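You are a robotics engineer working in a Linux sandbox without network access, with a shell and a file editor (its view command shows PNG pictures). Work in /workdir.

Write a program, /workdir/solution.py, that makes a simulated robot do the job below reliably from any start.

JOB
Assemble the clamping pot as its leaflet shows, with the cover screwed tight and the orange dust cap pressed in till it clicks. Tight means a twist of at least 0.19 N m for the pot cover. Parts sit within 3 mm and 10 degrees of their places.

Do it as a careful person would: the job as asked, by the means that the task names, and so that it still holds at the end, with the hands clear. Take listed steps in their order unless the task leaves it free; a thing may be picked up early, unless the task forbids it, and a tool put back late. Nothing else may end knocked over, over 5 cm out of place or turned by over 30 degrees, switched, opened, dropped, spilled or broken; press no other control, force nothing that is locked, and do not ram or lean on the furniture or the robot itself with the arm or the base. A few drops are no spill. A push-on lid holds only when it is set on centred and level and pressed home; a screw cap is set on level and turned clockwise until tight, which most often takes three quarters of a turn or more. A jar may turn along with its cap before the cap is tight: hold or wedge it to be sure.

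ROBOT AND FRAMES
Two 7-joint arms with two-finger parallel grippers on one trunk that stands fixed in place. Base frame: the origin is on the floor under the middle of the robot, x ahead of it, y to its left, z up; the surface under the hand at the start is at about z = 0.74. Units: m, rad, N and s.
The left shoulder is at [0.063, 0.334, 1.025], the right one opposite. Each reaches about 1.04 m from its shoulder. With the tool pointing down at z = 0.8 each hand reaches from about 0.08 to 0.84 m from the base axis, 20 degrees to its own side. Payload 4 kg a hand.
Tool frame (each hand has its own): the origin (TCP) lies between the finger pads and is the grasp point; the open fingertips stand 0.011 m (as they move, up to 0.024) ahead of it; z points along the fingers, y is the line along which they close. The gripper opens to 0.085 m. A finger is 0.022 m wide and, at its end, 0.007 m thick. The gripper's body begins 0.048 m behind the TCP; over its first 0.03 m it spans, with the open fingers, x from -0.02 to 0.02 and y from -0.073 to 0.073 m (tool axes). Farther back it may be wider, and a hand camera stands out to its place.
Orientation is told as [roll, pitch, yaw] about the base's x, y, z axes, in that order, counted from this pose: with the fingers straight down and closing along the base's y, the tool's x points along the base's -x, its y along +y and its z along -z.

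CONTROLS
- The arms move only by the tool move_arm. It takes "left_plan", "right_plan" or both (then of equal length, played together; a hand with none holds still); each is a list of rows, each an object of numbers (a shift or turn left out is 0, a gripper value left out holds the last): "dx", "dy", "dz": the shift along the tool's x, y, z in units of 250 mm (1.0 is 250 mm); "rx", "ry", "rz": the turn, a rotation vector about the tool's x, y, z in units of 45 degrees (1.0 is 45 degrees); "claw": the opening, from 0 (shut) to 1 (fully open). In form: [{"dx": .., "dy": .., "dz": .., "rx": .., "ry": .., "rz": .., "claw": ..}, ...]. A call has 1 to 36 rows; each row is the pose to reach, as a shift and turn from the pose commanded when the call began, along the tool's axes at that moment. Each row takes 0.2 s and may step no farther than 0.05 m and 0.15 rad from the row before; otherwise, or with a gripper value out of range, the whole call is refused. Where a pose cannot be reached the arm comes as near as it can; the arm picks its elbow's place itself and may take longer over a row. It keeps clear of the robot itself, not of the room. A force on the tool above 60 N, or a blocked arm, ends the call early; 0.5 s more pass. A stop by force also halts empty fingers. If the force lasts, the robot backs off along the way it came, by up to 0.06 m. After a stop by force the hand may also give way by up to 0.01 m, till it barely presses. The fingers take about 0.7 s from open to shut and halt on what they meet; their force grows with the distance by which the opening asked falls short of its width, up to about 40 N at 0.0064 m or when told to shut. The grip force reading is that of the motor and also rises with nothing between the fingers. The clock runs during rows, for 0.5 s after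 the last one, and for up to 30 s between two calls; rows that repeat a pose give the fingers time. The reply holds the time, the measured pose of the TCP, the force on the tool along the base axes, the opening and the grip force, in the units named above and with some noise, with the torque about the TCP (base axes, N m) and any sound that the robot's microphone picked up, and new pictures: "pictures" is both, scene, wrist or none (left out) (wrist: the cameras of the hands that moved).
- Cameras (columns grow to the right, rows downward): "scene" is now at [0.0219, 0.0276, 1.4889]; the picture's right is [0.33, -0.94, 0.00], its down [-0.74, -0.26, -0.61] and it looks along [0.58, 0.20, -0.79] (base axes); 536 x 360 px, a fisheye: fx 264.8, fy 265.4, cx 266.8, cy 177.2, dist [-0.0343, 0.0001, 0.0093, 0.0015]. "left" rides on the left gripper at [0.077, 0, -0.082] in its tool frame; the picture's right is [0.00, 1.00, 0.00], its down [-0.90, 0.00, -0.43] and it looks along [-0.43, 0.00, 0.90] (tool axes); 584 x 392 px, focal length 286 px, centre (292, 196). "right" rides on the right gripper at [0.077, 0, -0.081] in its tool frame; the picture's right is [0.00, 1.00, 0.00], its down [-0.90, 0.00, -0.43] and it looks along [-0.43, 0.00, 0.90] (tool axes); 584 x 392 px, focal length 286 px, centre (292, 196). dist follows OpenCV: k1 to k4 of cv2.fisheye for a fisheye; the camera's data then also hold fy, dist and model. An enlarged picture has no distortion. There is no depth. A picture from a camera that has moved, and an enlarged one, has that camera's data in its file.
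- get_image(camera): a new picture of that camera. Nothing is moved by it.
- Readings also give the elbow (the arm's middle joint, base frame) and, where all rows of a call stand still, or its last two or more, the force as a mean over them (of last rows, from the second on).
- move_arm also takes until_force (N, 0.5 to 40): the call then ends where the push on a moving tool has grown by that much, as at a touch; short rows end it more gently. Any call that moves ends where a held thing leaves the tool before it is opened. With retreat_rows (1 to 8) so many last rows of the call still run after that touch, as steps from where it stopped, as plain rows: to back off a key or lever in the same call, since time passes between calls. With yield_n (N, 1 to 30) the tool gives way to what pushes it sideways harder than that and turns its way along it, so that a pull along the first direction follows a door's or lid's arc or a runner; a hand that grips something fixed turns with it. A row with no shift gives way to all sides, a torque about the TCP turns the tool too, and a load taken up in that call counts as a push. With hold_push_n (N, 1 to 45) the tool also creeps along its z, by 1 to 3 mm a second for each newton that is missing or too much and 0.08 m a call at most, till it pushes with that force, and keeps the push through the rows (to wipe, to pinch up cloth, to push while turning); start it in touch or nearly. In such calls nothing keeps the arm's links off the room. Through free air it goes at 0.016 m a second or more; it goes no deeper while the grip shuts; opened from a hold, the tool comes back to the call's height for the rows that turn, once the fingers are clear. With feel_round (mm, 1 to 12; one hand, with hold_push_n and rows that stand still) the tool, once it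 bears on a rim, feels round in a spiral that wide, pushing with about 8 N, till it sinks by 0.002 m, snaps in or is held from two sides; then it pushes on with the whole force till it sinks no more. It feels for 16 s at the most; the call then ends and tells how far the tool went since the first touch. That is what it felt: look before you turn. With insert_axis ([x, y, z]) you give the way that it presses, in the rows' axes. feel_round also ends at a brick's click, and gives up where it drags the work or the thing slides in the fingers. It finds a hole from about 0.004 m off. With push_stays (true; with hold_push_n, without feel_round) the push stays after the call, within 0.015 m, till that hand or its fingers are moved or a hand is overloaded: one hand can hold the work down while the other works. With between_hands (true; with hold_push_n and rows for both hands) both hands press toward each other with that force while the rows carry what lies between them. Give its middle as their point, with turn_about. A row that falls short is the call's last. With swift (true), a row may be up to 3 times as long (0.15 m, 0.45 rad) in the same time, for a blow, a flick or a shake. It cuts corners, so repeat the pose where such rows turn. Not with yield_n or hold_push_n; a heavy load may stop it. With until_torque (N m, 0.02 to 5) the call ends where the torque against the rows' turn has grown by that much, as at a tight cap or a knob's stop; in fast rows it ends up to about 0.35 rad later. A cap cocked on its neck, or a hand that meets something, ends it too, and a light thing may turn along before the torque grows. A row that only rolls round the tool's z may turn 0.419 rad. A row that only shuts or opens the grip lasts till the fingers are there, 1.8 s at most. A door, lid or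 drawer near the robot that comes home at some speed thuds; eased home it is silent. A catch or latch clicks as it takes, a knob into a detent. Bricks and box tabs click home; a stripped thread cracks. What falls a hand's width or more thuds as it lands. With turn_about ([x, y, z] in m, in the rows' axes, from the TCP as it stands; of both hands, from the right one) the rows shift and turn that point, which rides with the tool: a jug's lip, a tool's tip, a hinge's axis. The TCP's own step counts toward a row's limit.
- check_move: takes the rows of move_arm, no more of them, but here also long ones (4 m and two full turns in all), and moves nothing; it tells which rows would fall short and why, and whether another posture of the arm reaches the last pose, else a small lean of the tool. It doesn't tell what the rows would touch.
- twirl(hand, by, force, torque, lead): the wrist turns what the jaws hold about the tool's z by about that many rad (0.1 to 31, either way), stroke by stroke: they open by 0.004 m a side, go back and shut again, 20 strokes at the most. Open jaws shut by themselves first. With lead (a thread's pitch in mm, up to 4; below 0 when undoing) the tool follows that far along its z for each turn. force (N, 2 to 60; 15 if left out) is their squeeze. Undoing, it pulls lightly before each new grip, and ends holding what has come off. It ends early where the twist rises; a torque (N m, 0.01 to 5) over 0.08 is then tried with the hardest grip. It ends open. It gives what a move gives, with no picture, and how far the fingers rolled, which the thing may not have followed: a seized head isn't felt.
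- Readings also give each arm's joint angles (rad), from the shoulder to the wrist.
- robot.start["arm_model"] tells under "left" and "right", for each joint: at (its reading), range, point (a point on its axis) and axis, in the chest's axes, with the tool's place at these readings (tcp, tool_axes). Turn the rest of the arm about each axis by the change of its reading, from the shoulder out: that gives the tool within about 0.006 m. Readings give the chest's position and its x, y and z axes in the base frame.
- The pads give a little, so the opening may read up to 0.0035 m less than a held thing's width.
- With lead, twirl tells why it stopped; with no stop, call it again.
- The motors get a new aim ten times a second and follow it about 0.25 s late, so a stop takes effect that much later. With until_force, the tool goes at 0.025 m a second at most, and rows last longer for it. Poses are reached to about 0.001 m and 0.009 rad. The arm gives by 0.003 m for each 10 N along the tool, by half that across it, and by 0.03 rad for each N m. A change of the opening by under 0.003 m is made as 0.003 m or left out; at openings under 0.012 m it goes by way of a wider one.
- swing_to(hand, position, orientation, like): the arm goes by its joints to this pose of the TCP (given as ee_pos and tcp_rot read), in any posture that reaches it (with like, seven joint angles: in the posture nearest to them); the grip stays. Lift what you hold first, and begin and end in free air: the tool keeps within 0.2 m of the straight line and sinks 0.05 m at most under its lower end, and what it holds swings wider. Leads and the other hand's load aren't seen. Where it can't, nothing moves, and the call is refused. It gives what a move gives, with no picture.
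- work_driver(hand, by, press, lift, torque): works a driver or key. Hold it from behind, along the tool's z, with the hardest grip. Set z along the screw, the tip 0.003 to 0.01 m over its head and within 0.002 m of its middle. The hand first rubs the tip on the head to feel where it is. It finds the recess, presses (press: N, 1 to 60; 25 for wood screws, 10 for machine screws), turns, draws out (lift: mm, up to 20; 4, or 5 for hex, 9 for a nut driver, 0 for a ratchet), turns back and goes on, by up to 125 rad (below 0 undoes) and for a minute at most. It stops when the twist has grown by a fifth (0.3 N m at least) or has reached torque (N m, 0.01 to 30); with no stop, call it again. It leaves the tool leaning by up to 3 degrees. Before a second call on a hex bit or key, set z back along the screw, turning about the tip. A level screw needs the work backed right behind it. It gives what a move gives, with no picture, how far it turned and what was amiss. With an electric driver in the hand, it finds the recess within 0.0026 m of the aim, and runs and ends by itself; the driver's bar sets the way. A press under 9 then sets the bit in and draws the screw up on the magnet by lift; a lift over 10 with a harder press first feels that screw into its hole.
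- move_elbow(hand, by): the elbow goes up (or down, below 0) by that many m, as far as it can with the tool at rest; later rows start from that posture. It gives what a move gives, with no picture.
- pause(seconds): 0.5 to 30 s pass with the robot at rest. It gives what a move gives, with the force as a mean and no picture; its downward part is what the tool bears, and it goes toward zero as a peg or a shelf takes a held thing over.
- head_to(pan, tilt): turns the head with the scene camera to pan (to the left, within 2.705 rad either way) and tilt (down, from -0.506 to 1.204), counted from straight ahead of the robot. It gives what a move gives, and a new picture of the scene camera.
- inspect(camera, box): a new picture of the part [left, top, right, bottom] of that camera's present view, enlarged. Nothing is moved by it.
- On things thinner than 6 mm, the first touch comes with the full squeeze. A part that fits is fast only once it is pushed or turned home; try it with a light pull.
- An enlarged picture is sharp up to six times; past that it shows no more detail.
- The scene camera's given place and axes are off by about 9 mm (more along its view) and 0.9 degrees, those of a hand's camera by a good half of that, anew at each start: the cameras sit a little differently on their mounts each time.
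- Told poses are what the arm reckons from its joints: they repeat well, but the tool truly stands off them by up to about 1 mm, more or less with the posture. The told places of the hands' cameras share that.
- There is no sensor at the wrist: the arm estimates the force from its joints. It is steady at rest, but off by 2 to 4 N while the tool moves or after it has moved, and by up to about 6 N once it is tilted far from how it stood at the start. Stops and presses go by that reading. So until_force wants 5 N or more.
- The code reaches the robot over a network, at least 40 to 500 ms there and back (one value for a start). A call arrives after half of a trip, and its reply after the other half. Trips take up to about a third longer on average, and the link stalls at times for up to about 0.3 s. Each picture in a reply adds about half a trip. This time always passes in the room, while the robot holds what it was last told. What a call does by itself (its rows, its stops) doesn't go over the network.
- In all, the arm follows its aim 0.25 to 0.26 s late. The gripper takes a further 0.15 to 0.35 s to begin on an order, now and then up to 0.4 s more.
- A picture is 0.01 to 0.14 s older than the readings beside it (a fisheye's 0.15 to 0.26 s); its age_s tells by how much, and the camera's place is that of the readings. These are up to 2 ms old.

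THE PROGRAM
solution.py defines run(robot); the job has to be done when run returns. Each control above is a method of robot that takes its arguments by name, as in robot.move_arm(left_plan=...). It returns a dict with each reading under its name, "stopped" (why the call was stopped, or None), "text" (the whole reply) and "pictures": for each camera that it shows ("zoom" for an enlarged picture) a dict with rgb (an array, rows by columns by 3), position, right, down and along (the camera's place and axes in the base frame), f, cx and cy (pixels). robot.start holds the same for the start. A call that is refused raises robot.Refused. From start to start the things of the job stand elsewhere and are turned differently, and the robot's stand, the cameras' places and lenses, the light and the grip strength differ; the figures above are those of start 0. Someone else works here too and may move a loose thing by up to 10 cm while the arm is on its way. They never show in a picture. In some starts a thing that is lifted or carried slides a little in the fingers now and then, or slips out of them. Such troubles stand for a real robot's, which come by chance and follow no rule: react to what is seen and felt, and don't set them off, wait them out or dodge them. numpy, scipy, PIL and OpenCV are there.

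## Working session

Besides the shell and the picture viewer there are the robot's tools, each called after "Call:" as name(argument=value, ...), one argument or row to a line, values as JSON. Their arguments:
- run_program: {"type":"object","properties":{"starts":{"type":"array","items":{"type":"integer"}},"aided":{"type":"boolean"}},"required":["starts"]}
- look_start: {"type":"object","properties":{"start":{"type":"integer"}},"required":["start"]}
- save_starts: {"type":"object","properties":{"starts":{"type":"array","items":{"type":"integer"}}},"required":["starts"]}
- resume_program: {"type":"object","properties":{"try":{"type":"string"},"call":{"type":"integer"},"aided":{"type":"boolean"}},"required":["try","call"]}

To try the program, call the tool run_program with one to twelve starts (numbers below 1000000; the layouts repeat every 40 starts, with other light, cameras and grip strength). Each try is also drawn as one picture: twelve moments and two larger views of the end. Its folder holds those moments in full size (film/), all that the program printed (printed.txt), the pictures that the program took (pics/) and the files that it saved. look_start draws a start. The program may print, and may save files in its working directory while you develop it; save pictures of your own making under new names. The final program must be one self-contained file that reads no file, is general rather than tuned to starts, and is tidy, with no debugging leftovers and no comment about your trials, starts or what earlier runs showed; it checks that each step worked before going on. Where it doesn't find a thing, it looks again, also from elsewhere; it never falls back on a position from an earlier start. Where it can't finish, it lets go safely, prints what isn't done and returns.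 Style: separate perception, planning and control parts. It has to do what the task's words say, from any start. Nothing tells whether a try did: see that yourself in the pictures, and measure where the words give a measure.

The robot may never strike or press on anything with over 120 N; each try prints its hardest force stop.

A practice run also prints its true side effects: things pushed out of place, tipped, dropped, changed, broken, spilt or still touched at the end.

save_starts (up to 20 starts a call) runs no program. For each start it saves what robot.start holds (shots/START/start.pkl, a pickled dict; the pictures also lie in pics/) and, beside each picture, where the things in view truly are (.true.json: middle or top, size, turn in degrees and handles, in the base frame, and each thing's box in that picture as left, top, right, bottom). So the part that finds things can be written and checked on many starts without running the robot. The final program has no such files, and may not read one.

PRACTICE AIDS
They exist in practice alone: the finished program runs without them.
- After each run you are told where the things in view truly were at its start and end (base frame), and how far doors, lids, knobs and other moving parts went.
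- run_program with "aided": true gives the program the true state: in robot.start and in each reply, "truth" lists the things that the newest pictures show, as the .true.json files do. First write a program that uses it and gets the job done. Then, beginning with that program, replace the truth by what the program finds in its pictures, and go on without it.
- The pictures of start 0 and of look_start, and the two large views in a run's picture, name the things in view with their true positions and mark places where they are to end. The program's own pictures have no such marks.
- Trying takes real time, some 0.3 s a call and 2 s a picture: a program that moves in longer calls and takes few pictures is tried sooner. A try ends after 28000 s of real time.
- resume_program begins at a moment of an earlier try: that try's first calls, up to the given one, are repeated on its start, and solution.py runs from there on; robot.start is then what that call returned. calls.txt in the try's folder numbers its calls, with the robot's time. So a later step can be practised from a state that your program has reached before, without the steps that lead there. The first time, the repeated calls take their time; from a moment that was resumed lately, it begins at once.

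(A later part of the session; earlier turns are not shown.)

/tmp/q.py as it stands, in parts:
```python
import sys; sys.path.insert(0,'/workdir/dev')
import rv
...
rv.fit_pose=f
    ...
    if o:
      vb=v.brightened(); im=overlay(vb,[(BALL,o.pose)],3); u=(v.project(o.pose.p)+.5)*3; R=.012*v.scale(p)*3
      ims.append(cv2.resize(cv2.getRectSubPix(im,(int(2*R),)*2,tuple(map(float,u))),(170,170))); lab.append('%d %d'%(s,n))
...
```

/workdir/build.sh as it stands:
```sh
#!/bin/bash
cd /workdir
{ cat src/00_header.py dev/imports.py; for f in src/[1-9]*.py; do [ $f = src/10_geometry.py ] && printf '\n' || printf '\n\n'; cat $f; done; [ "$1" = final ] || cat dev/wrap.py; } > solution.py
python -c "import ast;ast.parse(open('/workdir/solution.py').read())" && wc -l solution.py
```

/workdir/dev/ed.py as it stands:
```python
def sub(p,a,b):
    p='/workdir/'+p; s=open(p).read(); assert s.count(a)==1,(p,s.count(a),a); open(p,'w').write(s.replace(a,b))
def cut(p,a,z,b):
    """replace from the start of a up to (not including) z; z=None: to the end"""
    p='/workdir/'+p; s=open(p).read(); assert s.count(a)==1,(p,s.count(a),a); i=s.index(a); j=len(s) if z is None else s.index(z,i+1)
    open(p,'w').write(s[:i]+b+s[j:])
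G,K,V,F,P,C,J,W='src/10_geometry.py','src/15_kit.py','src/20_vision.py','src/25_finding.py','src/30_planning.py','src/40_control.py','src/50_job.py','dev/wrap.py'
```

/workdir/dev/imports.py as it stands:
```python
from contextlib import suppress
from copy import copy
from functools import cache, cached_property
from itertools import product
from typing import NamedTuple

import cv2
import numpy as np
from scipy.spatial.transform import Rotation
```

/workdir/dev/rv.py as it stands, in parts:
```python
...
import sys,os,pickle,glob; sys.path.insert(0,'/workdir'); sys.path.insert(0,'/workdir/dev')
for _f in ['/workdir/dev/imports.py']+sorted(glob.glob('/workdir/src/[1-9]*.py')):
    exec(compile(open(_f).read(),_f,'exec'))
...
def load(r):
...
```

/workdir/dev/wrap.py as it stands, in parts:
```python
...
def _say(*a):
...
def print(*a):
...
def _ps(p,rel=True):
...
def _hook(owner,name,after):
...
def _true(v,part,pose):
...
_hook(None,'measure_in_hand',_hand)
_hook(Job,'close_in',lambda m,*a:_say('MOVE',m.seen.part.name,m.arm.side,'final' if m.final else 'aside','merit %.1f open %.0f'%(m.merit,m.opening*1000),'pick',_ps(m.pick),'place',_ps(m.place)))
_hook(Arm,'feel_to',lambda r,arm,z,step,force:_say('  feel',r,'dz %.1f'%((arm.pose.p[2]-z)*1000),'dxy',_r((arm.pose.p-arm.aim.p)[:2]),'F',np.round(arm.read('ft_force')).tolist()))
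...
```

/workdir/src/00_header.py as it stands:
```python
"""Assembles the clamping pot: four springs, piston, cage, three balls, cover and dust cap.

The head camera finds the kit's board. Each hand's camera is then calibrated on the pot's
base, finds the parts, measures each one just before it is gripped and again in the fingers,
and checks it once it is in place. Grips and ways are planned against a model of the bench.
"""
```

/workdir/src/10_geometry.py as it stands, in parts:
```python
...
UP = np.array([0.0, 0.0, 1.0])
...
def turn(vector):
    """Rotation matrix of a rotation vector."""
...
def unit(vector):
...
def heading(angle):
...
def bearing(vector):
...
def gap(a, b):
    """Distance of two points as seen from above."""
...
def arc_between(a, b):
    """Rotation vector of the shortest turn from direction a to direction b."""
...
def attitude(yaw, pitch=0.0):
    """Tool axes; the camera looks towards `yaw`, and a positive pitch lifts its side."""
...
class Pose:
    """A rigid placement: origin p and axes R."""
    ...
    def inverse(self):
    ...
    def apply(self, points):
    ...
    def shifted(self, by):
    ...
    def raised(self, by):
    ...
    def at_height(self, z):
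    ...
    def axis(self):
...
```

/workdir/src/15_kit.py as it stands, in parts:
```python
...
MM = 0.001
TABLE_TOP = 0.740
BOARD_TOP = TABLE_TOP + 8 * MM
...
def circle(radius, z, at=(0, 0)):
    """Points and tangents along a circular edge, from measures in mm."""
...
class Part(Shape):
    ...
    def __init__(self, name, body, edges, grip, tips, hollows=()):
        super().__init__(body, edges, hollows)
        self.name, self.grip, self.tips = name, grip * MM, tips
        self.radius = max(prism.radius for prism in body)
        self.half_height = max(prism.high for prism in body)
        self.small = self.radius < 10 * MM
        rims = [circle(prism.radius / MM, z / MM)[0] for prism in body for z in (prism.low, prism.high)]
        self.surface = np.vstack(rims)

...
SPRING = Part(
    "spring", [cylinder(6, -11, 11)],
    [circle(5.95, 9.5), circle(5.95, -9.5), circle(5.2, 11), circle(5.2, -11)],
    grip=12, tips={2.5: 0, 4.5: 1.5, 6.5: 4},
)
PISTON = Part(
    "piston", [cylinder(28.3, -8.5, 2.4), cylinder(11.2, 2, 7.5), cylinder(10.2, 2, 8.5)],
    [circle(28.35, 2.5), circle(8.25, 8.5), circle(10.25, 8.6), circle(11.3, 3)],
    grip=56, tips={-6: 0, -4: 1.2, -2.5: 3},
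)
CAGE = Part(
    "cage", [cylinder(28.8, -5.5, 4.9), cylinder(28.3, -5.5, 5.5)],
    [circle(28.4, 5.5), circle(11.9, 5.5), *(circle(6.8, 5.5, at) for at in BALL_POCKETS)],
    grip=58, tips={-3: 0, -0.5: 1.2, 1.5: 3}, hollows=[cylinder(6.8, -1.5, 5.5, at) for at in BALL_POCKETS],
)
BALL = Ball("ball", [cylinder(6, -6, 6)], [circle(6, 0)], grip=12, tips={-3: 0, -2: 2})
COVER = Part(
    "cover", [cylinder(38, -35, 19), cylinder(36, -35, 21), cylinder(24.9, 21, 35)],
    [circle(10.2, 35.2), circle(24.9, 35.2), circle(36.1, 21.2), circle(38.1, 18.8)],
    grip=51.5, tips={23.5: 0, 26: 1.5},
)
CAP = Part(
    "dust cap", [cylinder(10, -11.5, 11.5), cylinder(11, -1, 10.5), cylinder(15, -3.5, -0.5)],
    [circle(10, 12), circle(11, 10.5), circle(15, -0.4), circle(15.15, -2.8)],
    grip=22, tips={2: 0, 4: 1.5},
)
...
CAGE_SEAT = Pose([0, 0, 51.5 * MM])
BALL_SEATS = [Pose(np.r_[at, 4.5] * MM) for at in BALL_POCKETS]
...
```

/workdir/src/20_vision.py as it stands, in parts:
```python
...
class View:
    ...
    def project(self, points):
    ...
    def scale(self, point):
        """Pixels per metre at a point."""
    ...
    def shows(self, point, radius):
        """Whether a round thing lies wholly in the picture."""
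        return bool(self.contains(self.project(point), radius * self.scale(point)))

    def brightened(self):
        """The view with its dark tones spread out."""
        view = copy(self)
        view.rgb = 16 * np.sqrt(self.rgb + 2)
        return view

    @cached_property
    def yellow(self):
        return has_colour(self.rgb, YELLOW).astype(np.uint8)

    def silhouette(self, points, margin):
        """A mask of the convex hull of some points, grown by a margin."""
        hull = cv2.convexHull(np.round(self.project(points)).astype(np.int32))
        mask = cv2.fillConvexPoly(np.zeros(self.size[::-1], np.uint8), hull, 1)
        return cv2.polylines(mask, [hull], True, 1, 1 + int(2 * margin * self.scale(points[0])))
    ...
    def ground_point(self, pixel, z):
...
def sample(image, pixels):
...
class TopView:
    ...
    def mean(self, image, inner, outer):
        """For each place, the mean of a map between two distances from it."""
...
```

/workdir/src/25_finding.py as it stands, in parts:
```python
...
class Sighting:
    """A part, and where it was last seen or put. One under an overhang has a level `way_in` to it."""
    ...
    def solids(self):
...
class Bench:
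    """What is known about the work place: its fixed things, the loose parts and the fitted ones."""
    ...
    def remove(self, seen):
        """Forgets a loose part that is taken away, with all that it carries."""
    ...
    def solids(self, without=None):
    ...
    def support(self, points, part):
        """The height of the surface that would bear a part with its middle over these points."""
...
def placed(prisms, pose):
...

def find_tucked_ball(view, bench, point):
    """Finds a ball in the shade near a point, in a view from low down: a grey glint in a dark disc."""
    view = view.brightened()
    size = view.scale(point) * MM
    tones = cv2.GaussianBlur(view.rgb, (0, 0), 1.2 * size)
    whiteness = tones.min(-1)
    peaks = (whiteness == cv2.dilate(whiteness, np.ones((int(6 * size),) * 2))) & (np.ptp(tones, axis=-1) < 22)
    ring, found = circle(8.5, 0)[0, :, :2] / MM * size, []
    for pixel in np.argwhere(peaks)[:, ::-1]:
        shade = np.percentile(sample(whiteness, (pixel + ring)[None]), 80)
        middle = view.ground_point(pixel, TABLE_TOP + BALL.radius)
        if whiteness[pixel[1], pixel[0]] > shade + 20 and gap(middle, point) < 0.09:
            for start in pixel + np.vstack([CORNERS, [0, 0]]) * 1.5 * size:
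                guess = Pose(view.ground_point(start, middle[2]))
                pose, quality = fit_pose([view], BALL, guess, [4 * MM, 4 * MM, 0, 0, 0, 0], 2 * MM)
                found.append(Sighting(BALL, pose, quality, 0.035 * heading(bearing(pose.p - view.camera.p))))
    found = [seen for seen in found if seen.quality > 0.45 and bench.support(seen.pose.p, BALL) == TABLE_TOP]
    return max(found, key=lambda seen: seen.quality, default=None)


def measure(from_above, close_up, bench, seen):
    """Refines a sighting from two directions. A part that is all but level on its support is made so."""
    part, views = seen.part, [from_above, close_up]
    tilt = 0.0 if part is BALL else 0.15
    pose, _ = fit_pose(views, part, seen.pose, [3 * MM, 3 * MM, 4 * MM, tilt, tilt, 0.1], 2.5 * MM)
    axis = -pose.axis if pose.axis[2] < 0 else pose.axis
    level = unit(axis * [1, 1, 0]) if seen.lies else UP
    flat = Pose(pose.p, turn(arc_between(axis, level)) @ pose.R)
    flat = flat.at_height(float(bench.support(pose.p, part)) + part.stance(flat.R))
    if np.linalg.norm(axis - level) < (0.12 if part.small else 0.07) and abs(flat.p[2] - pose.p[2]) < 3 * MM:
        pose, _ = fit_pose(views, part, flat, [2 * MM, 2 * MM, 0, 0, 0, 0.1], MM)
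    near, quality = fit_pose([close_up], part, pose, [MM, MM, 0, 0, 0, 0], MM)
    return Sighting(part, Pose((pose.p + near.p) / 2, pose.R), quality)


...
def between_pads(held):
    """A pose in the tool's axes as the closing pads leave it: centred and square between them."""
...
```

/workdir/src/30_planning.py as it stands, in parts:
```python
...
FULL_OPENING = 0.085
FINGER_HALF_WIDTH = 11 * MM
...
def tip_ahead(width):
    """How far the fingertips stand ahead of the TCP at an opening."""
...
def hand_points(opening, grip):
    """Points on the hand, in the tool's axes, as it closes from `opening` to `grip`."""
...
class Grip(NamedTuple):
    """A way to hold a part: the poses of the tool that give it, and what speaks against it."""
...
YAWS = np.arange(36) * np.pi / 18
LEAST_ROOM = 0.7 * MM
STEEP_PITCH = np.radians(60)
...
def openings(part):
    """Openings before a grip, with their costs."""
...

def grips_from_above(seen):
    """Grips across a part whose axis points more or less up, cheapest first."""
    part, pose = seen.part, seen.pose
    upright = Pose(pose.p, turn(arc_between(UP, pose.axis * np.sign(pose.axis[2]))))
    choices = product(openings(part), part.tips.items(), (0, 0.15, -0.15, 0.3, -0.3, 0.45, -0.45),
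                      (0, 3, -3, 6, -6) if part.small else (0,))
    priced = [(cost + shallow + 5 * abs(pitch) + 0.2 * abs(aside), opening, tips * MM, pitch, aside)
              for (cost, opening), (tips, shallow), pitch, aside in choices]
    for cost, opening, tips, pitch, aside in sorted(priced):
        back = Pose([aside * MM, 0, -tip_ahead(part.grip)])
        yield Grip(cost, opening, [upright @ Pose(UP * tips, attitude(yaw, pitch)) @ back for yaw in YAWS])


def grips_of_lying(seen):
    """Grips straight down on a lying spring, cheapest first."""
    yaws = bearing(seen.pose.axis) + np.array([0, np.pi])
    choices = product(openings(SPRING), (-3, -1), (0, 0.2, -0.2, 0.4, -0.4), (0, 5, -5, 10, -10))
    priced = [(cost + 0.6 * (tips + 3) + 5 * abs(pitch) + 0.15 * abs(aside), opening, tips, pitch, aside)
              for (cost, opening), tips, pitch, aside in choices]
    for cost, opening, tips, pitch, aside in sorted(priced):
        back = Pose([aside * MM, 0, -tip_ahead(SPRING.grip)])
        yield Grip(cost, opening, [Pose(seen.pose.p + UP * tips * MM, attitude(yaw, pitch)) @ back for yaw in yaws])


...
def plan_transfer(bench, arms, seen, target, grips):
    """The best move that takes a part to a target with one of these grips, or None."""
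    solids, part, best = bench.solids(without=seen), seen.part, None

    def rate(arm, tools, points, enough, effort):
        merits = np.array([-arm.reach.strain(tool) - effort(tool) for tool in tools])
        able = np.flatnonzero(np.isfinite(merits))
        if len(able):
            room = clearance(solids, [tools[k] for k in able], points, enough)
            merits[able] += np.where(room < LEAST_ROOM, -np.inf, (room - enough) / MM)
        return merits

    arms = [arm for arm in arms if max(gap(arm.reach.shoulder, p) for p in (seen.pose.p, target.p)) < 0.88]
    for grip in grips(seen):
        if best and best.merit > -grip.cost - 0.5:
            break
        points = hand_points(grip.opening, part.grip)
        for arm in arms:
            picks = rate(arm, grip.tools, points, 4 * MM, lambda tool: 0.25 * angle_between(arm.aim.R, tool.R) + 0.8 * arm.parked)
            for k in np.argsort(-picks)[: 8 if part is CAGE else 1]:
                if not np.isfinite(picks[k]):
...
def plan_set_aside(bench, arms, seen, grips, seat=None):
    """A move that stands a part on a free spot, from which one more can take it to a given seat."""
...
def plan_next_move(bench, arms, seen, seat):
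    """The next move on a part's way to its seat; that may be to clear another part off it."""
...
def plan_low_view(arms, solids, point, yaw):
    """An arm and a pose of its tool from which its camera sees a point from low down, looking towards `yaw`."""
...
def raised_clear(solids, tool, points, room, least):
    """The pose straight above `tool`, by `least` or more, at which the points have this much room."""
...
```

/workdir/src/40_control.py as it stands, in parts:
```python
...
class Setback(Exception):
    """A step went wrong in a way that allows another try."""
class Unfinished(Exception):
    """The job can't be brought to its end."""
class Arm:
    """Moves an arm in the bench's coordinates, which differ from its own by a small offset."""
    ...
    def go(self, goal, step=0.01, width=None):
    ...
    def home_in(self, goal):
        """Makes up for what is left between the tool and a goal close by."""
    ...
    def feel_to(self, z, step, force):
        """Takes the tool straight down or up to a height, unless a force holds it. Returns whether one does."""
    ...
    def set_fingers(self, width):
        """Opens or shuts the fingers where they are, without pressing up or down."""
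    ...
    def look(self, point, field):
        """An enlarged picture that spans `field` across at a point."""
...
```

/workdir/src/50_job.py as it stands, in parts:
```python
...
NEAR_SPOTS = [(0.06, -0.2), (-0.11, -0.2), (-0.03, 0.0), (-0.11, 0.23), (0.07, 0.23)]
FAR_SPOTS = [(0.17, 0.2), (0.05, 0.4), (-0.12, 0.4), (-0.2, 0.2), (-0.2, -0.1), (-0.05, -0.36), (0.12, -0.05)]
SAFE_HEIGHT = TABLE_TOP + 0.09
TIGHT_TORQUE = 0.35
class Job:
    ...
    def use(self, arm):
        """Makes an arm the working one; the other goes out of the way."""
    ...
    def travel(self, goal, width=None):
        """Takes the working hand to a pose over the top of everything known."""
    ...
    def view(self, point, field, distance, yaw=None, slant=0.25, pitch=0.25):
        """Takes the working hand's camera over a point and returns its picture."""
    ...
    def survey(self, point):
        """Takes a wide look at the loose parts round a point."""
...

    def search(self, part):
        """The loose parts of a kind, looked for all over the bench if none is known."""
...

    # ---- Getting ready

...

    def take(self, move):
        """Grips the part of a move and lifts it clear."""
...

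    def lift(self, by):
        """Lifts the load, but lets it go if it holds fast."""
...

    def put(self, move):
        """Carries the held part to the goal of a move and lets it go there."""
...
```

View /workdir/v/b.png

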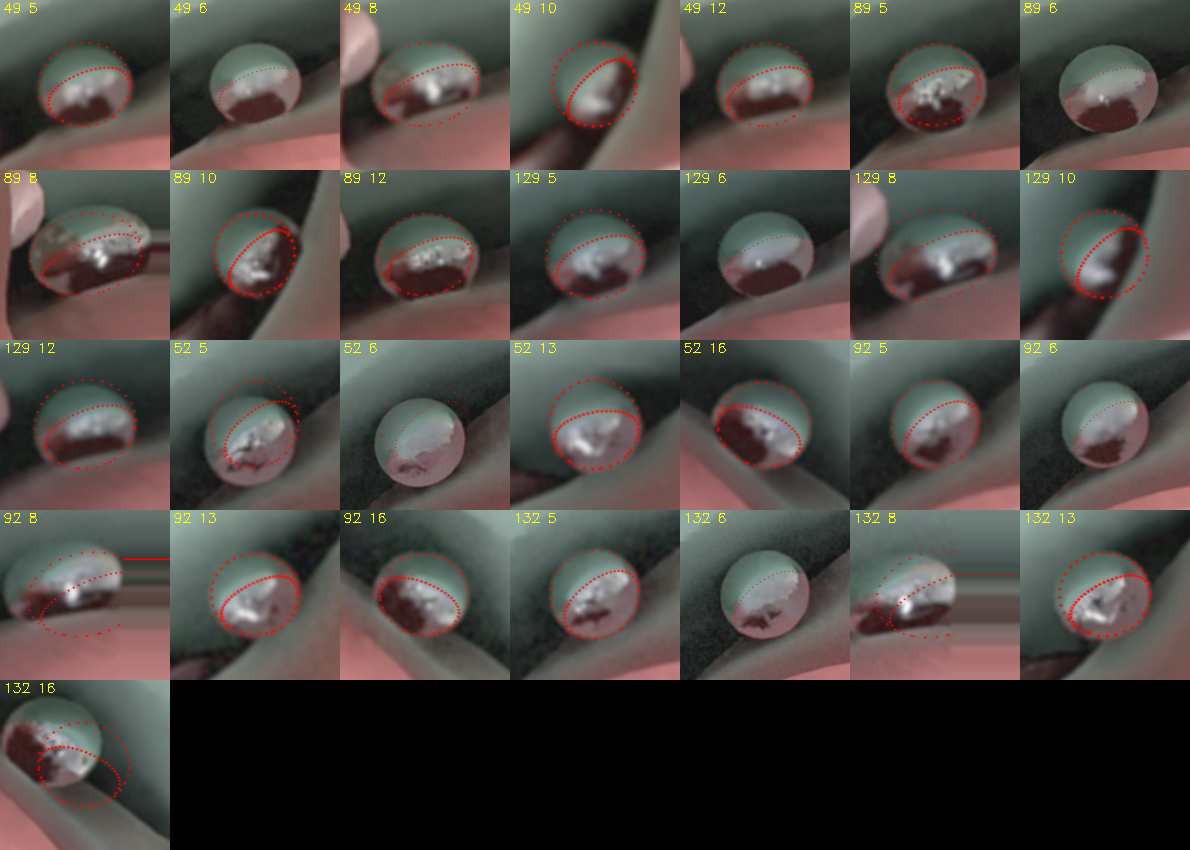

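```bash
cd /workdir; cat > /tmp/p5.py <<'EOF'
import sys; sys.path.insert(0,'/workdir/dev')
from ed import *
cut(F,'def find_tucked_ball','def measure(from_above','''def find_tucked_ball(view, bench, point):
    """Finds a ball in the shade near a point, in a view from low down: a grey glint in a dark disc."""
    size, bright = view.scale(point) * MM, 16 * np.sqrt(view.rgb + 2)
    tones = cv2.GaussianBlur(bright, (0, 0), 1.2 * size)
    whiteness = tones.min(-1)
    peaks = (whiteness == cv2.dilate(whiteness, np.ones((int(6 * size),) * 2))) & (np.ptp(tones, axis=-1) < 22)
    ring = circle(1, 0)[0] / MM
    shifts = np.array(list(product(np.arange(-4, 4.1, 0.25) * size, repeat=2)))[:, None]
    found = []
    for pixel in np.argwhere(peaks)[:, ::-1]:
        shade = np.percentile(sample(whiteness, pixel + 8.5 * size * ring[None, :, :2]), 80)
        middle = view.ground_point(pixel, TABLE_TOP + BALL.radius)
        if whiteness[pixel[1], pixel[0]] < shade + 20 or gap(middle, point) > 0.09:
            continue
        facing = ring @ turn(arc_between(UP, unit(view.camera.p - middle))).T
        inner, outer = (sample(bright, view.project(middle + r * MM * facing) + shifts) for r in (5.4, 6.6))
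        contrast = np.minimum(np.linalg.norm(inner - outer, axis=-1) / 20, 1).mean(1)
        middle = view.ground_point(pixel + shifts[contrast.argmax(), 0], middle[2])
        if contrast.max() > 0.5 and bench.support(middle, BALL) == TABLE_TOP and view.shows(middle, BALL.radius):
            way_in = 0.035 * heading(bearing(middle - view.camera.p))
            found.append(Sighting(BALL, Pose(middle), contrast.max(), way_in))
    return max(found, key=lambda seen: seen.quality, default=None)


''')
cut(V,'    def brightened','    @cached_property','')
sub('dev/imports.py','from copy import copy\n','')
EOF
python /tmp/p5.py; sed -i 's/,\[max((round.*$/,o and round(o.quality,2),end="; ")/; s/vb=v.brightened(); /import copy; vb=copy.copy(v); vb.rgb=16*np.sqrt(v.rgb+2); /' /tmp/q.py; python /tmp/q.py
```

```text
49 5 [ 3. -7.] 1.0; 49 6 [ 3. -7.] 1.0; 49 8 [ 3. -9.] 0.92; 49 10 [ 3. -8.] 0.88; 49 12 [ 5. -6.] 1.0; 89 5 [17.  2.] 0.99; 89 6 [17.  2.] 1.0; 89 8 [14. 15.] 1.0; 89 10 [ 12. -12.] 0.98; 89 12 [14.  8.] 1.0; 129 5 [-9.  1.] 1.0; 129 6 [-8.  1.] 1.0; 129 8 [-13.  -7.] 0.9; 129 10 [-1.  4.] 0.87; 129 12 [-8. -2.] 0.98; 52 5 [7. 1.] 1.0; 52 6 [7. 2.] 1.0; 52 8 None None; 52 13 [-12.   2.] 0.9; 52 16 [10. -6.] 1.0; 92 5 [-1. -3.] 0.99; 92 6 [-2. -3.] 1.0; 92 8 [ 1. -3.] 0.9; 92 13 [  5. -13.] 0.94; 92 16 [12.  5.] 1.0; 132 5 [-7. -5.] 1.0; 132 6 [-7. -5.] 1.0; 132 8 [-0. -4.] 0.93; 132 13 [ 9. -5.] 0.98; 132 16 [ 3. -2.] 1.0; 
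```

View /workdir/v/b.png

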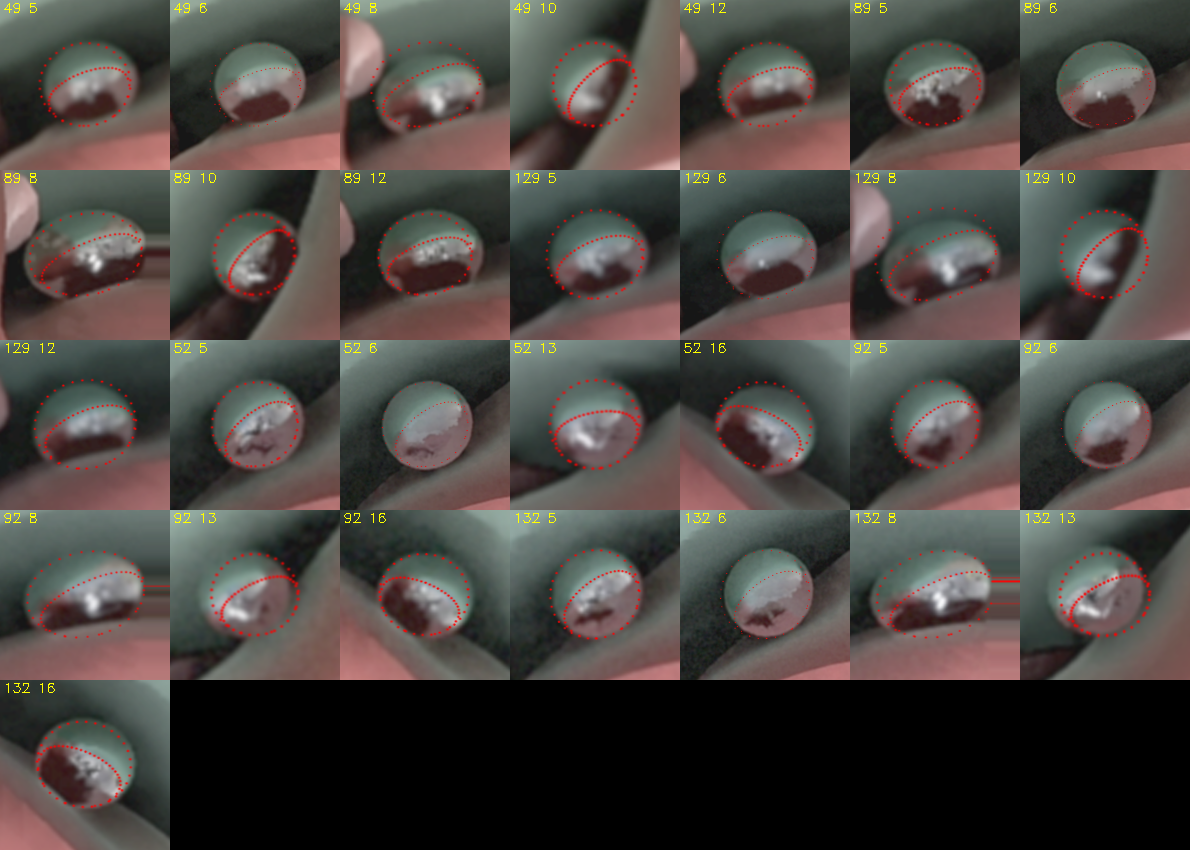

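```bash
cd /workdir; cat > /tmp/p6.py <<'EOF'
import sys; sys.path.insert(0,'/workdir/dev')
from ed import *
sub(F,"contrast = np.minimum(np.linalg.norm(inner - outer, axis=-1) / 20, 1).mean(1)","contrast = np.tanh(np.linalg.norm(inner - outer, axis=-1) / 30).mean(1)")
sub(K,'tips={-3: 0, -2: 2}','tips={-3: 0, -2: 2, -4.5: 1}')
sub(K,'''        self.small = self.radius < 10 * MM
''','''        self.small = self.radius < 10 * MM
        self.ledge = max((prism.high for prism in body if prism.radius > self.grip / 2 + MM), default=-self.half_height)
''')
cut(P,'def grips_from_above','def grips_of_lying','''def grips_from_above(seen):
    """Grips across a part whose axis points more or less up, cheapest first."""
    part, pose = seen.part, seen.pose
    upright = Pose(pose.p, turn(arc_between(UP, pose.axis * np.sign(pose.axis[2]))))
    yaws = YAWS if seen.way_in is None else bearing(seen.way_in) + np.array([0, np.pi])
    asides = (0, 3, -3, 6, -6, 8, -8, 10, -10) if part.small else (0,)
    priced = []
    for (cost, opening), (tips, shallow), pitch, aside in product(openings(part), part.tips.items(), PITCHES, asides):
        lowest_corner = tips * MM - (FINGER_HALF_WIDTH - aside * MM * np.sign(pitch)) * abs(np.sin(pitch))
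        off_middle = abs((-tips if part is BALL else 4) * np.sin(pitch) - aside)
        if lowest_corner > part.ledge + 0.4 * MM and off_middle < 8.2:
            priced.append((cost + shallow + 5 * abs(pitch) + 0.2 * off_middle, opening, tips, pitch, aside))
    for cost, opening, tips, pitch, aside in sorted(priced):
        back = Pose([aside * MM, 0, -tip_ahead(part.grip)])
        yield Grip(cost, opening, [upright @ Pose(UP * tips * MM, attitude(yaw, pitch)) @ back for yaw in yaws])


''')
sub(P,'''LEAST_ROOM =''','''PITCHES = np.arange(-5, 6) * 0.15
LEAST_ROOM =''')
sub(P,'''    solids, part, best = bench.solids(without=seen), seen.part, None
''','''    solids, part, best = bench.solids(without=seen), seen.part, None
    if seen.way_in is not None:
        solids += placed(solids, Pose(seen.way_in))
''')
sub(P,"for p in (seen.pose.p, target.p)) < 0.88]","for p in (seen.pose.p, target.p)) < 0.92]")
cut(J,'    def search(','    # ---- Getting ready','''    def look_under(self, point, yaw):
        """Looks from low down for a ball that is hidden from above, and returns it or None."""
        plan = plan_low_view(self.arms, self.bench.solids(), point, yaw)
        if plan is None:
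            return None
        self.use(plan[0])
        self.travel(plan[1], FULL_OPENING)
        seen = find_tucked_ball(self.arm.look(point, 0.2), self.bench, point)
        return seen and find_tucked_ball(self.arm.look(seen.pose.p, 0.09), self.bench, seen.pose.p)

    def search(self, part):
        """The loose parts of a kind, looked for all over the bench if none is known."""
        base = self.bench.base
        spots = [base.apply([*spot, 0]) for spot in NEAR_SPOTS + FAR_SPOTS]
        low_spots = [(base.apply([x, y, 0]), base.yaw + yaw) for x, y, yaw in LOW_SPOTS if part is BALL]
        while not any(seen.part is part for seen in self.bench.loose):
            if spots:
                with suppress(Setback):
                    self.survey(spots.pop(0))
            elif low_spots:
                self.bring_out(self.look_under(*low_spots.pop(0)))
            else:
                raise Unfinished(f"no loose {part.name} is to be found")
        return [seen for seen in self.bench.loose if seen.part is part]

''')
sub(J,'''SAFE_HEIGHT =''','''# Where they look, from low down and in which direction, for a ball that has rolled under something.
LOW_SPOTS = [(0.19, 0.24, 0.0), (0.19, 0.17, 0.3), (0.2, 0.3, -0.5), (0.2, 0.1, 0.5), (0.2, 0.22, 0.4), (0.22, 0.37, 0.0)]
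SAFE_HEIGHT =''')
cut(J,'    def take(','    def lift(','''    def bring_out(self, seen):
        """Takes a part that was seen under an overhang, if one was, to a free spot on the board."""
        move = seen and plan_set_aside(self.bench, self.arms, seen, grips_from_above)
        if move:
            self.use(move.arm)
            self.travel(move.pick.shifted(-seen.way_in).raised(0.04), move.opening)
            self.take(move)
            self.put(move)

    def take(self, move):
        """Grips the part of a move and lifts it clear; under an overhang the fingers go in and out level."""
        arm, part, tucked = self.arm, move.seen.part, move.seen.way_in is not None
        entry = move.pick.shifted(-move.seen.way_in) if tucked else move.pick
        above = raised_clear(self.bench.solids(), entry, hand_points(move.opening, part.grip), 8 * MM, 0.008)
        arm.go(above.at_height(arm.aim.p[2]), width=move.opening)
        arm.go(above)
        arm.home_in(above)
        arm.feel_to(entry.p[2], 2 * MM, 7)
        if arm.pose.p[2] > entry.p[2] + 2 * MM:
            raise Setback(f"the fingers met something over the {part.name}")
        if tucked:
            arm.go(move.pick, step=3 * MM)
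        arm.set_fingers(0.0)
        closed_to, held = arm.width, between_pads(arm.pose.inverse() @ move.seen.pose)
        missed = abs(closed_to - part.grip) > 3 * MM
        if missed:
            arm.set_fingers(move.opening)
        if tucked:
            arm.go(entry.raised(2 * MM), step=3 * MM)
        if missed:
            raise Setback(f"the fingers closed to {closed_to / MM:.0f} mm on the {part.name}")
        self.bench.remove(move.seen)
        self.load = Sighting(part, held)
        self.lift(0.015)

''')
sub(W,"_hook(Job,'close_in',","_hook(None,'find_tucked_ball',lambda r,v,b,p:_say('  tucked',r and (_ps(r.pose),round(r.quality,2),_true(v,BALL,r.pose))))\n_hook(Job,'close_in',")
EOF
python /tmp/p6.py; cat > /tmp/q.py <<'EOF'
import sys,time; sys.path.insert(0,'/workdir/dev')
from rv import *
class R: pass
r=R(); r.start=pickle.load(open('shots/9/start.pkl','rb')); arms=[Arm(r,'right'),Arm(r,'left')]
for p in (SPRING,BALL,PISTON,CAGE,COVER,CAP): print(p.name,p.ledge,len(list(grips_from_above(Sighting(p,Pose())))))
def d(m): return m and '%s %s m%.1f tilt%.2f'%(m.arm.side[0],m.final,m.merit,m.pick.tilt)
for bx in (.55,.7):
  for by in (-.18,-.08,.02):
    b=Bench(Pose([bx,by,BOARD_TOP]),[]); b.fitted=[Sighting(CAGE,b.base@CAGE_SEAT)]; seat=(b.base@CAGE_SEAT@BALL_SEATS[0]).raised(.005)
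    out=[]; t=time.time()
    for x,y in ((.1255,.232),(.1255,.15),(.14,.18),(.165,.2)):
        s=Sighting(BALL,Pose(b.base.apply([x,y,-.002]))); b.loose=[s]; out.append(d(plan_next_move(b,arms,s,seat)))
    for x,y,yaw in ((.187,.24,0),(.19,.18,.3),(.2,.29,-.5)):
        s=Sighting(BALL,Pose(b.base.apply([x,y,-.002])),1,.035*heading(yaw)); b.loose=[]; out.append(d(plan_set_aside(b,arms,s,grips_from_above)))
    print(bx,by,out,round(time.time()-t))
EOF
python /tmp/q.py
```

```text
spring -0.011 603
ball -0.006 285
piston -0.0085 30
cage -0.0055 34
cover 0.021 16
dust cap -0.0005 16
0.55 -0.18 ['l False m-3.2 tilt0.00', 'r True m-4.5 tilt0.00', 'r True m-3.8 tilt0.00', 'l False m-2.5 tilt0.15', 'l False m-2.9 tilt0.15', 'r False m-4.0 tilt0.15', 'l False m-2.5 tilt0.15'] 5
0.55 -0.08 ['l True m-4.1 tilt0.00', 'l True m-4.3 tilt0.00', 'l True m-1.8 tilt0.00', 'l True m-2.1 tilt0.00', 'l False m-1.4 tilt0.00', 'l False m-2.7 tilt0.15', 'l False m-1.3 tilt0.00'] 2
0.55 0.02 ['l True m-3.9 tilt0.00', 'l True m-3.9 tilt0.00', 'l True m-1.7 tilt0.00', 'l True m-1.7 tilt0.00', 'l False m-1.0 tilt0.00', 'l False m-1.3 tilt0.00', 'l False m-1.1 tilt0.00'] 1
0.7 -0.18 ['l False m-8.0 tilt0.45', 'r False m-8.3 tilt0.45', 'l False m-6.0 tilt0.45', 'r False m-7.0 tilt0.75', 'l False m-7.3 tilt0.75', 'r False m-8.3 tilt0.60', 'l False m-7.9 tilt0.60'] 11
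0.7 -0.08 ['l False m-6.1 tilt0.30', 'l False m-7.9 tilt0.45', 'l False m-5.4 tilt0.45', 'l False m-5.7 tilt0.45', 'l False m-6.1 tilt0.45', 'l False m-7.4 tilt0.75', 'l False m-6.7 tilt0.75'] 14
0.7 0.02 ['l False m-5.8 tilt0.30', 'l False m-6.1 tilt0.30', 'l False m-4.3 tilt0.30', 'l False m-5.6 tilt0.45', 'l False m-6.0 tilt0.45', 'l False m-7.2 tilt0.60', 'l False m-6.6 tilt0.75'] 14
```

```bash
cd /workdir; ./build.sh
```

```text
1918 solution.py
```

Call:
run_program(
  starts=[7,9,12],
  aided=true,
)

```text
start 7: the program ran to its end; ended at 731 s after 340 calls; force stops 0; side effects: none; picture: runs/027_start7/film.png
truly, at the start (base frame, m): die spring middle [0.736, 0.136, 0.759], turned 29.0 degrees; die spring middle [0.828, 0.118, 0.751], turned -136.0 degrees; die spring middle [0.65, 0.119, 0.759], turned 170.0 degrees; die spring middle [0.553, -0.057, 0.759], turned 27.0 degrees; pot piston middle [0.559, 0.083, 0.756], turned 47.0 degrees; ball cage middle [0.61, -0.035, 0.753], turned -70.0 degrees; steel ball middle [0.606, -0.055, 0.758], turned 112.0 degrees; steel ball middle [0.707, -0.086, 0.754], turned -23.0 degrees; steel ball middle [0.826, 0.052, 0.746], turned -102.0 degrees; pot cover middle [0.785, -0.415, 0.783], turned 33.0 degrees; dust cap middle [0.694, -0.363, 0.759], turned 134.0 degrees; sliding jaw middle [0.76, 0.328, 0.751], turned 92.0 degrees; pot kit board middle [0.67, -0.18, 0.75], turned -90.0 degrees; clamping pot base middle [0.7, -0.18, 0.772], turned -90.0 degrees; fixed jaw middle [0.76, 0.392, 0.751], turned 92.0 degrees
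truly, at the end (base frame, m): die spring middle [0.686, -0.195, 0.772], turned 50.0 degrees; die spring middle [0.716, -0.195, 0.772], turned -153.0 degrees; die spring middle [0.686, -0.165, 0.772], turned 90.0 degrees; die spring middle [0.715, -0.165, 0.772], turned 36.0 degrees; pot piston middle [0.7, -0.18, 0.791], turned 47.0 degrees; ball cage middle [0.7, -0.18, 0.799], turned -90.0 degrees; steel ball middle [0.69, -0.197, 0.804], turned 123.0 degrees; steel ball middle [0.69, -0.162, 0.804], turned -22.0 degrees; steel ball middle [0.721, -0.18, 0.804], turned -102.0 degrees; pot cover middle [0.7, -0.18, 0.795], turned 42.0 degrees; dust cap middle [0.7, -0.18, 0.834], turned 134.0 degrees
clean

start 9: the program ran to its end; ended at 982 s after 404 calls; force stops 0; side effects: none; picture: runs/027_start9/film.png
truly, at the start (base frame, m): die spring middle [0.55, 0.143, 0.759], turned 0.0 degrees; die spring middle [0.597, 0.176, 0.751], turned 150.0 degrees; die spring middle [0.539, 0.108, 0.759], turned 141.0 degrees; die spring middle [0.419, 0.058, 0.759], turned 164.0 degrees; pot piston middle [0.454, 0.14, 0.756], turned -42.0 degrees; ball cage middle [0.486, -0.02, 0.753], turned 81.0 degrees; steel ball middle [0.628, -0.103, 0.754], turned 128.0 degrees; steel ball middle [0.609, -0.065, 0.754], turned 132.0 degrees; pot cover middle [0.561, -0.286, 0.783], turned -87.0 degrees; dust cap middle [0.665, -0.326, 0.759], turned 139.0 degrees; clamping pot base middle [0.55, -0.18, 0.772], turned -90.0 degrees; pot kit board middle [0.52, -0.18, 0.75], turned -90.0 degrees; leaflet middle [0.801, -0.347, 0.873], turned -90.0 degrees; sliding jaw middle [0.61, 0.328, 0.751], turned 92.0 degrees; clamping knob middle [0.697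, 0.308, 0.758], turned -90.0 degrees; fixed jaw middle [0.61, 0.392, 0.751], turned 92.0 degrees
truly, at the end (base frame, m): die spring middle [0.535, -0.195, 0.772], turned -1.0 degrees; die spring middle [0.565, -0.195, 0.772], turned -122.0 degrees; die spring middle [0.535, -0.165, 0.772], turned 150.0 degrees; die spring middle [0.565, -0.165, 0.772], turned 152.0 degrees; pot piston middle [0.55, -0.18, 0.791], turned -52.0 degrees; ball cage middle [0.551, -0.18, 0.799], turned 30.0 degrees; steel ball middle [0.57, -0.179, 0.804], turned 128.0 degrees; steel ball middle [0.54, -0.162, 0.804], turned 64.0 degrees; pot cover middle [0.55, -0.18, 0.795], turned -88.0 degrees; dust cap middle [0.55, -0.18, 0.834], turned 139.0 degrees; fixed jaw middle [0.61, 0.392, 0.751], turned 92.0 degrees
clean

start 12: the program ran to its end; ended at 895 s after 381 calls; force stops 0; side effects: none; picture: runs/027_start12/film.png
truly, at the start (base frame, m): die spring middle [0.601, 0.341, 0.759], turned -172.0 degrees; die spring middle [0.562, 0.372, 0.751], turned 79.0 degrees; die spring middle [0.66, 0.373, 0.751], turned -83.0 degrees; die spring middle [0.627, 0.129, 0.759], turned 119.0 degrees; pot piston middle [0.463, 0.337, 0.756], turned -55.0 degrees; ball cage middle [0.469, 0.138, 0.753], turned -17.0 degrees; steel ball middle [0.543, 0.104, 0.754], turned -36.0 degrees; steel ball middle [0.613, 0.383, 0.746], turned -10.0 degrees; pot cover middle [0.571, -0.269, 0.783], turned 124.0 degrees; dust cap middle [0.639, -0.087, 0.759], turned -88.0 degrees; sliding jaw middle [0.61, 0.528, 0.751], turned 92.0 degrees; clamping knob middle [0.697, 0.508, 0.758], turned -90.0 degrees; pot kit board middle [0.52, 0.02, 0.75], turned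 -90.0 degrees; clamping pot base middle [0.55, 0.02, 0.772], turned -90.0 degrees; fixed jaw middle [0.61, 0.592, 0.751], turned 92.0 degrees; aluminium billet middle [0.701, 0.59, 0.757], turned 2.0 degrees
truly, at the end (base frame, m): die spring middle [0.535, 0.036, 0.772], turned 82.0 degrees; die spring middle [0.535, 0.006, 0.772], turned 118.0 degrees; die spring middle [0.565, 0.006, 0.772], turned -124.0 degrees; die spring middle [0.565, 0.035, 0.772], turned 178.0 degrees; pot piston middle [0.55, 0.02, 0.791], turned -67.0 degrees; ball cage middle [0.551, 0.02, 0.799], turned 29.0 degrees; steel ball middle [0.571, 0.02, 0.804], turned -36.0 degrees; steel ball middle [0.541, 0.038, 0.804], turned -21.0 degrees; pot cover middle [0.55, 0.02, 0.795], turned 123.0 degrees; dust cap middle [0.55, 0.02, 0.834], turned -88.0 degrees; fixed jaw middle [0.61, 0.592, 0.751], turned 92.0 degrees; sliding jaw middle [0.61, 0.528, 0.751], turned 92.0 degrees
clean
```

```bash
cd /workdir; for s in 9 12; do grep -A22 -m1 tucked runs/027_start$s/log.txt | cut -c1-170; done; cat > dev/last.py <<'EOF'
"""last true place of each part seen in the logged pictures of runs"""
import sys; sys.path.insert(0,'/workdir/dev')
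from rv import *
for r in sys.argv[1:]:
    V=load(r); n=[n for n,v in V.items() if sum(i[0]=='ball' for i in v.d['items'])>=3 and any(i[0]=='cage' for i in v.d['items']) or 0]
    for k,v in V.items():
        b=[t['centre'] for t in v.d['truth'] or [] if t['name']=='steel ball' and abs(t['centre'][2]-.804)<.002]
        if len(b)==3: print(r,k,b); break
EOF
python dev/last.py 27_9 27_12
```

```text
 629.1 #285   tucked ('[187.5, 240.3, -2.0] t0 y0', np.float32(0.9), 'ERR[0.5, 0.3, 0.0] tilt81')
 629.1 #286   tucked ('[186.1, 240.8, -2.0] t0 y0', np.float32(0.93), 'ERR[-0.9, 0.8, 0.0] tilt81')
 639.5 #288 park right [-0.54, 0.14, 0.22, 1.78, -0.04, 1.22, 0.06]
 654.3 #294   home [-0.6, -0.0, -0.9] 0.005
 656.1 #295   feel False dz 0.7 dxy [0.9, -0.3] F [-0.0, -0.0, 0.0]
 662.5 #297   fingers 0.0 -> 11.9
 668.1 #299   feel False dz 0.4 dxy [-0.2, 0.1] F [0.0, -0.0, 0.0]
 672.1 #301   inhand d [-0.6, 0.5, 4.8] rot 0.0 q0.50 ERR[-2.9, 1.1, -5.6] tilt58 TRUEd[3.3, 0.4, -0.2]
 675.1 #303   inhand d [-0.1, 0.2, -0.0] rot 0.0 q0.48 ERR[-2.4, 1.0, -5.2] tilt59 TRUEd[3.3, 0.2, -4.7]
 681.0 #306   feel False dz 0.3 dxy [-0.1, -0.2] F [-0.0, -0.0, 0.0]
 682.9 #307   fingers 18.0 -> 18.4
 692.1 #310 park left [-0.52, 0.14, 0.24, 1.78, -0.04, 1.23, 0.06]
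 697.5 #312   see bal[-86.9,238.8,6] q0.8
 701.8 #314   measure ball [-87.3, 238.6, 6.0] t0 y1 d [-0.3, -0.2, 0.0] q0.78 ERR[-0.3, -0.4, 0.0] tilt58
 701.8 #314 MOVE ball right final merit -1.0 open 22 pick [-87.3, 238.6, 27.5] t0 y40 place [-9.5, -16.7, 82.5] t0 y40
 710.9 #319   home [0.8, 0.1, 0.2] 0.004
 713.5 #320   feel False dz -0.1 dxy [0.1, -0.2] F [1.0, -0.0, 1.0]
 715.7 #321   fingers 0.0 -> 11.9
 717.5 #322   feel False dz 0.3 dxy [-0.3, -0.3] F [1.0, 0.0, 1.0]
 721.6 #324   inhand d [-0.4, 0.1, -0.0] rot 0.0 q0.50 ERR[-0.0, 0.0, -0.8] tilt64 TRUEd[-0.4, 0.1, -0.8]
 727.1 #327   home [1.0, 0.3, 0.4] 0.006
 729.5 #328   feel False dz -0.5 dxy [-0.3, -0.8] F [1.0, 1.0, 0.0]
 731.6 #329   fingers 18.0 -> 18.0
 560.5 #266   tucked ('[183.4, 250.7, -2.0] t0 y0', np.float32(0.96), 'ERR[-0.6, -0.3, 0.0] tilt109')
 560.5 #267   tucked ('[183.7, 249.7, -2.0] t0 y0', np.float32(0.99), 'ERR[-0.3, -1.3, 0.0] tilt109')
 573.4 #270 park right [-0.59, 0.15, 0.14, 1.77, -0.02, 1.22, 0.04]
 586.6 #276   home [-0.6, -0.1, 0.3] 0.010
 588.4 #277   feel False dz -0.1 dxy [0.1, 0.5] F [-1.0, -1.0, 2.0]
 594.0 #279   fingers 0.0 -> 12.0
 599.3 #281   feel False dz -0.2 dxy [0.4, -0.6] F [1.0, -0.0, 1.0]
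 603.2 #283   inhand d [0.3, -0.8, 0.0] rot 0.0 q0.44 ERR[-0.3, -0.4, -0.0] tilt108 TRUEd[0.6, -1.2, -0.0]
 607.9 #286   home [-0.7, 0.4, 0.1] 0.003
 609.7 #287   feel False dz -0.0 dxy [0.2, 0.1] F [0.0, -1.0, 1.0]
 611.7 #288   fingers 18.0 -> 17.5
 618.0 #291   see bal[-90.8,180.8,6] q0.7
 621.8 #293   measure ball [-90.7, 181.1, 6.0] t0 y1 d [0.1, 0.2, 0.0] q0.92 ERR[0.3, 0.1, 0.0] tilt109
 621.8 #293 MOVE ball left final merit -1.0 open 22 pick [-90.7, 181.1, 27.5] t0 y-20 place [-9.3, -17.7, 82.5] t0 y-20
 630.0 #298   home [-0.4, -0.0, 0.3] 0.005
 632.4 #299   feel False dz 0.3 dxy [0.3, 0.1] F [1.0, -0.0, 2.0]
 634.4 #300   fingers 0.0 -> 12.0
 636.0 #301   feel False dz -0.0 dxy [0.1, 0.1] F [0.0, -1.0, 1.0]
 639.7 #303   inhand d [-0.2, -0.5, -0.0] rot 0.0 q0.50 ERR[0.2, -0.3, -0.1] tilt112 TRUEd[-0.5, -0.7, -0.1]
 646.6 #307   feel False dz -0.8 dxy [-0.3, -0.1] F [-1.0, -1.0, 1.0]
 648.4 #308   fingers 18.0 -> 17.5
 654.2 #311   see bal[-9.6,18,56] q0.7 bal[-9.7,-18.5,56] q0.8 bal[21.7,-0.7,56] q0.9
 654.2 #311   empty 0
27_9 332 [[0.57, -0.18, 0.804], [0.54, -0.162, 0.804], [0.54, -0.197, 0.804]]
27_12 311 [[0.571, 0.019, 0.804], [0.541, 0.037, 0.804], [0.54, 0.002, 0.804]]
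```

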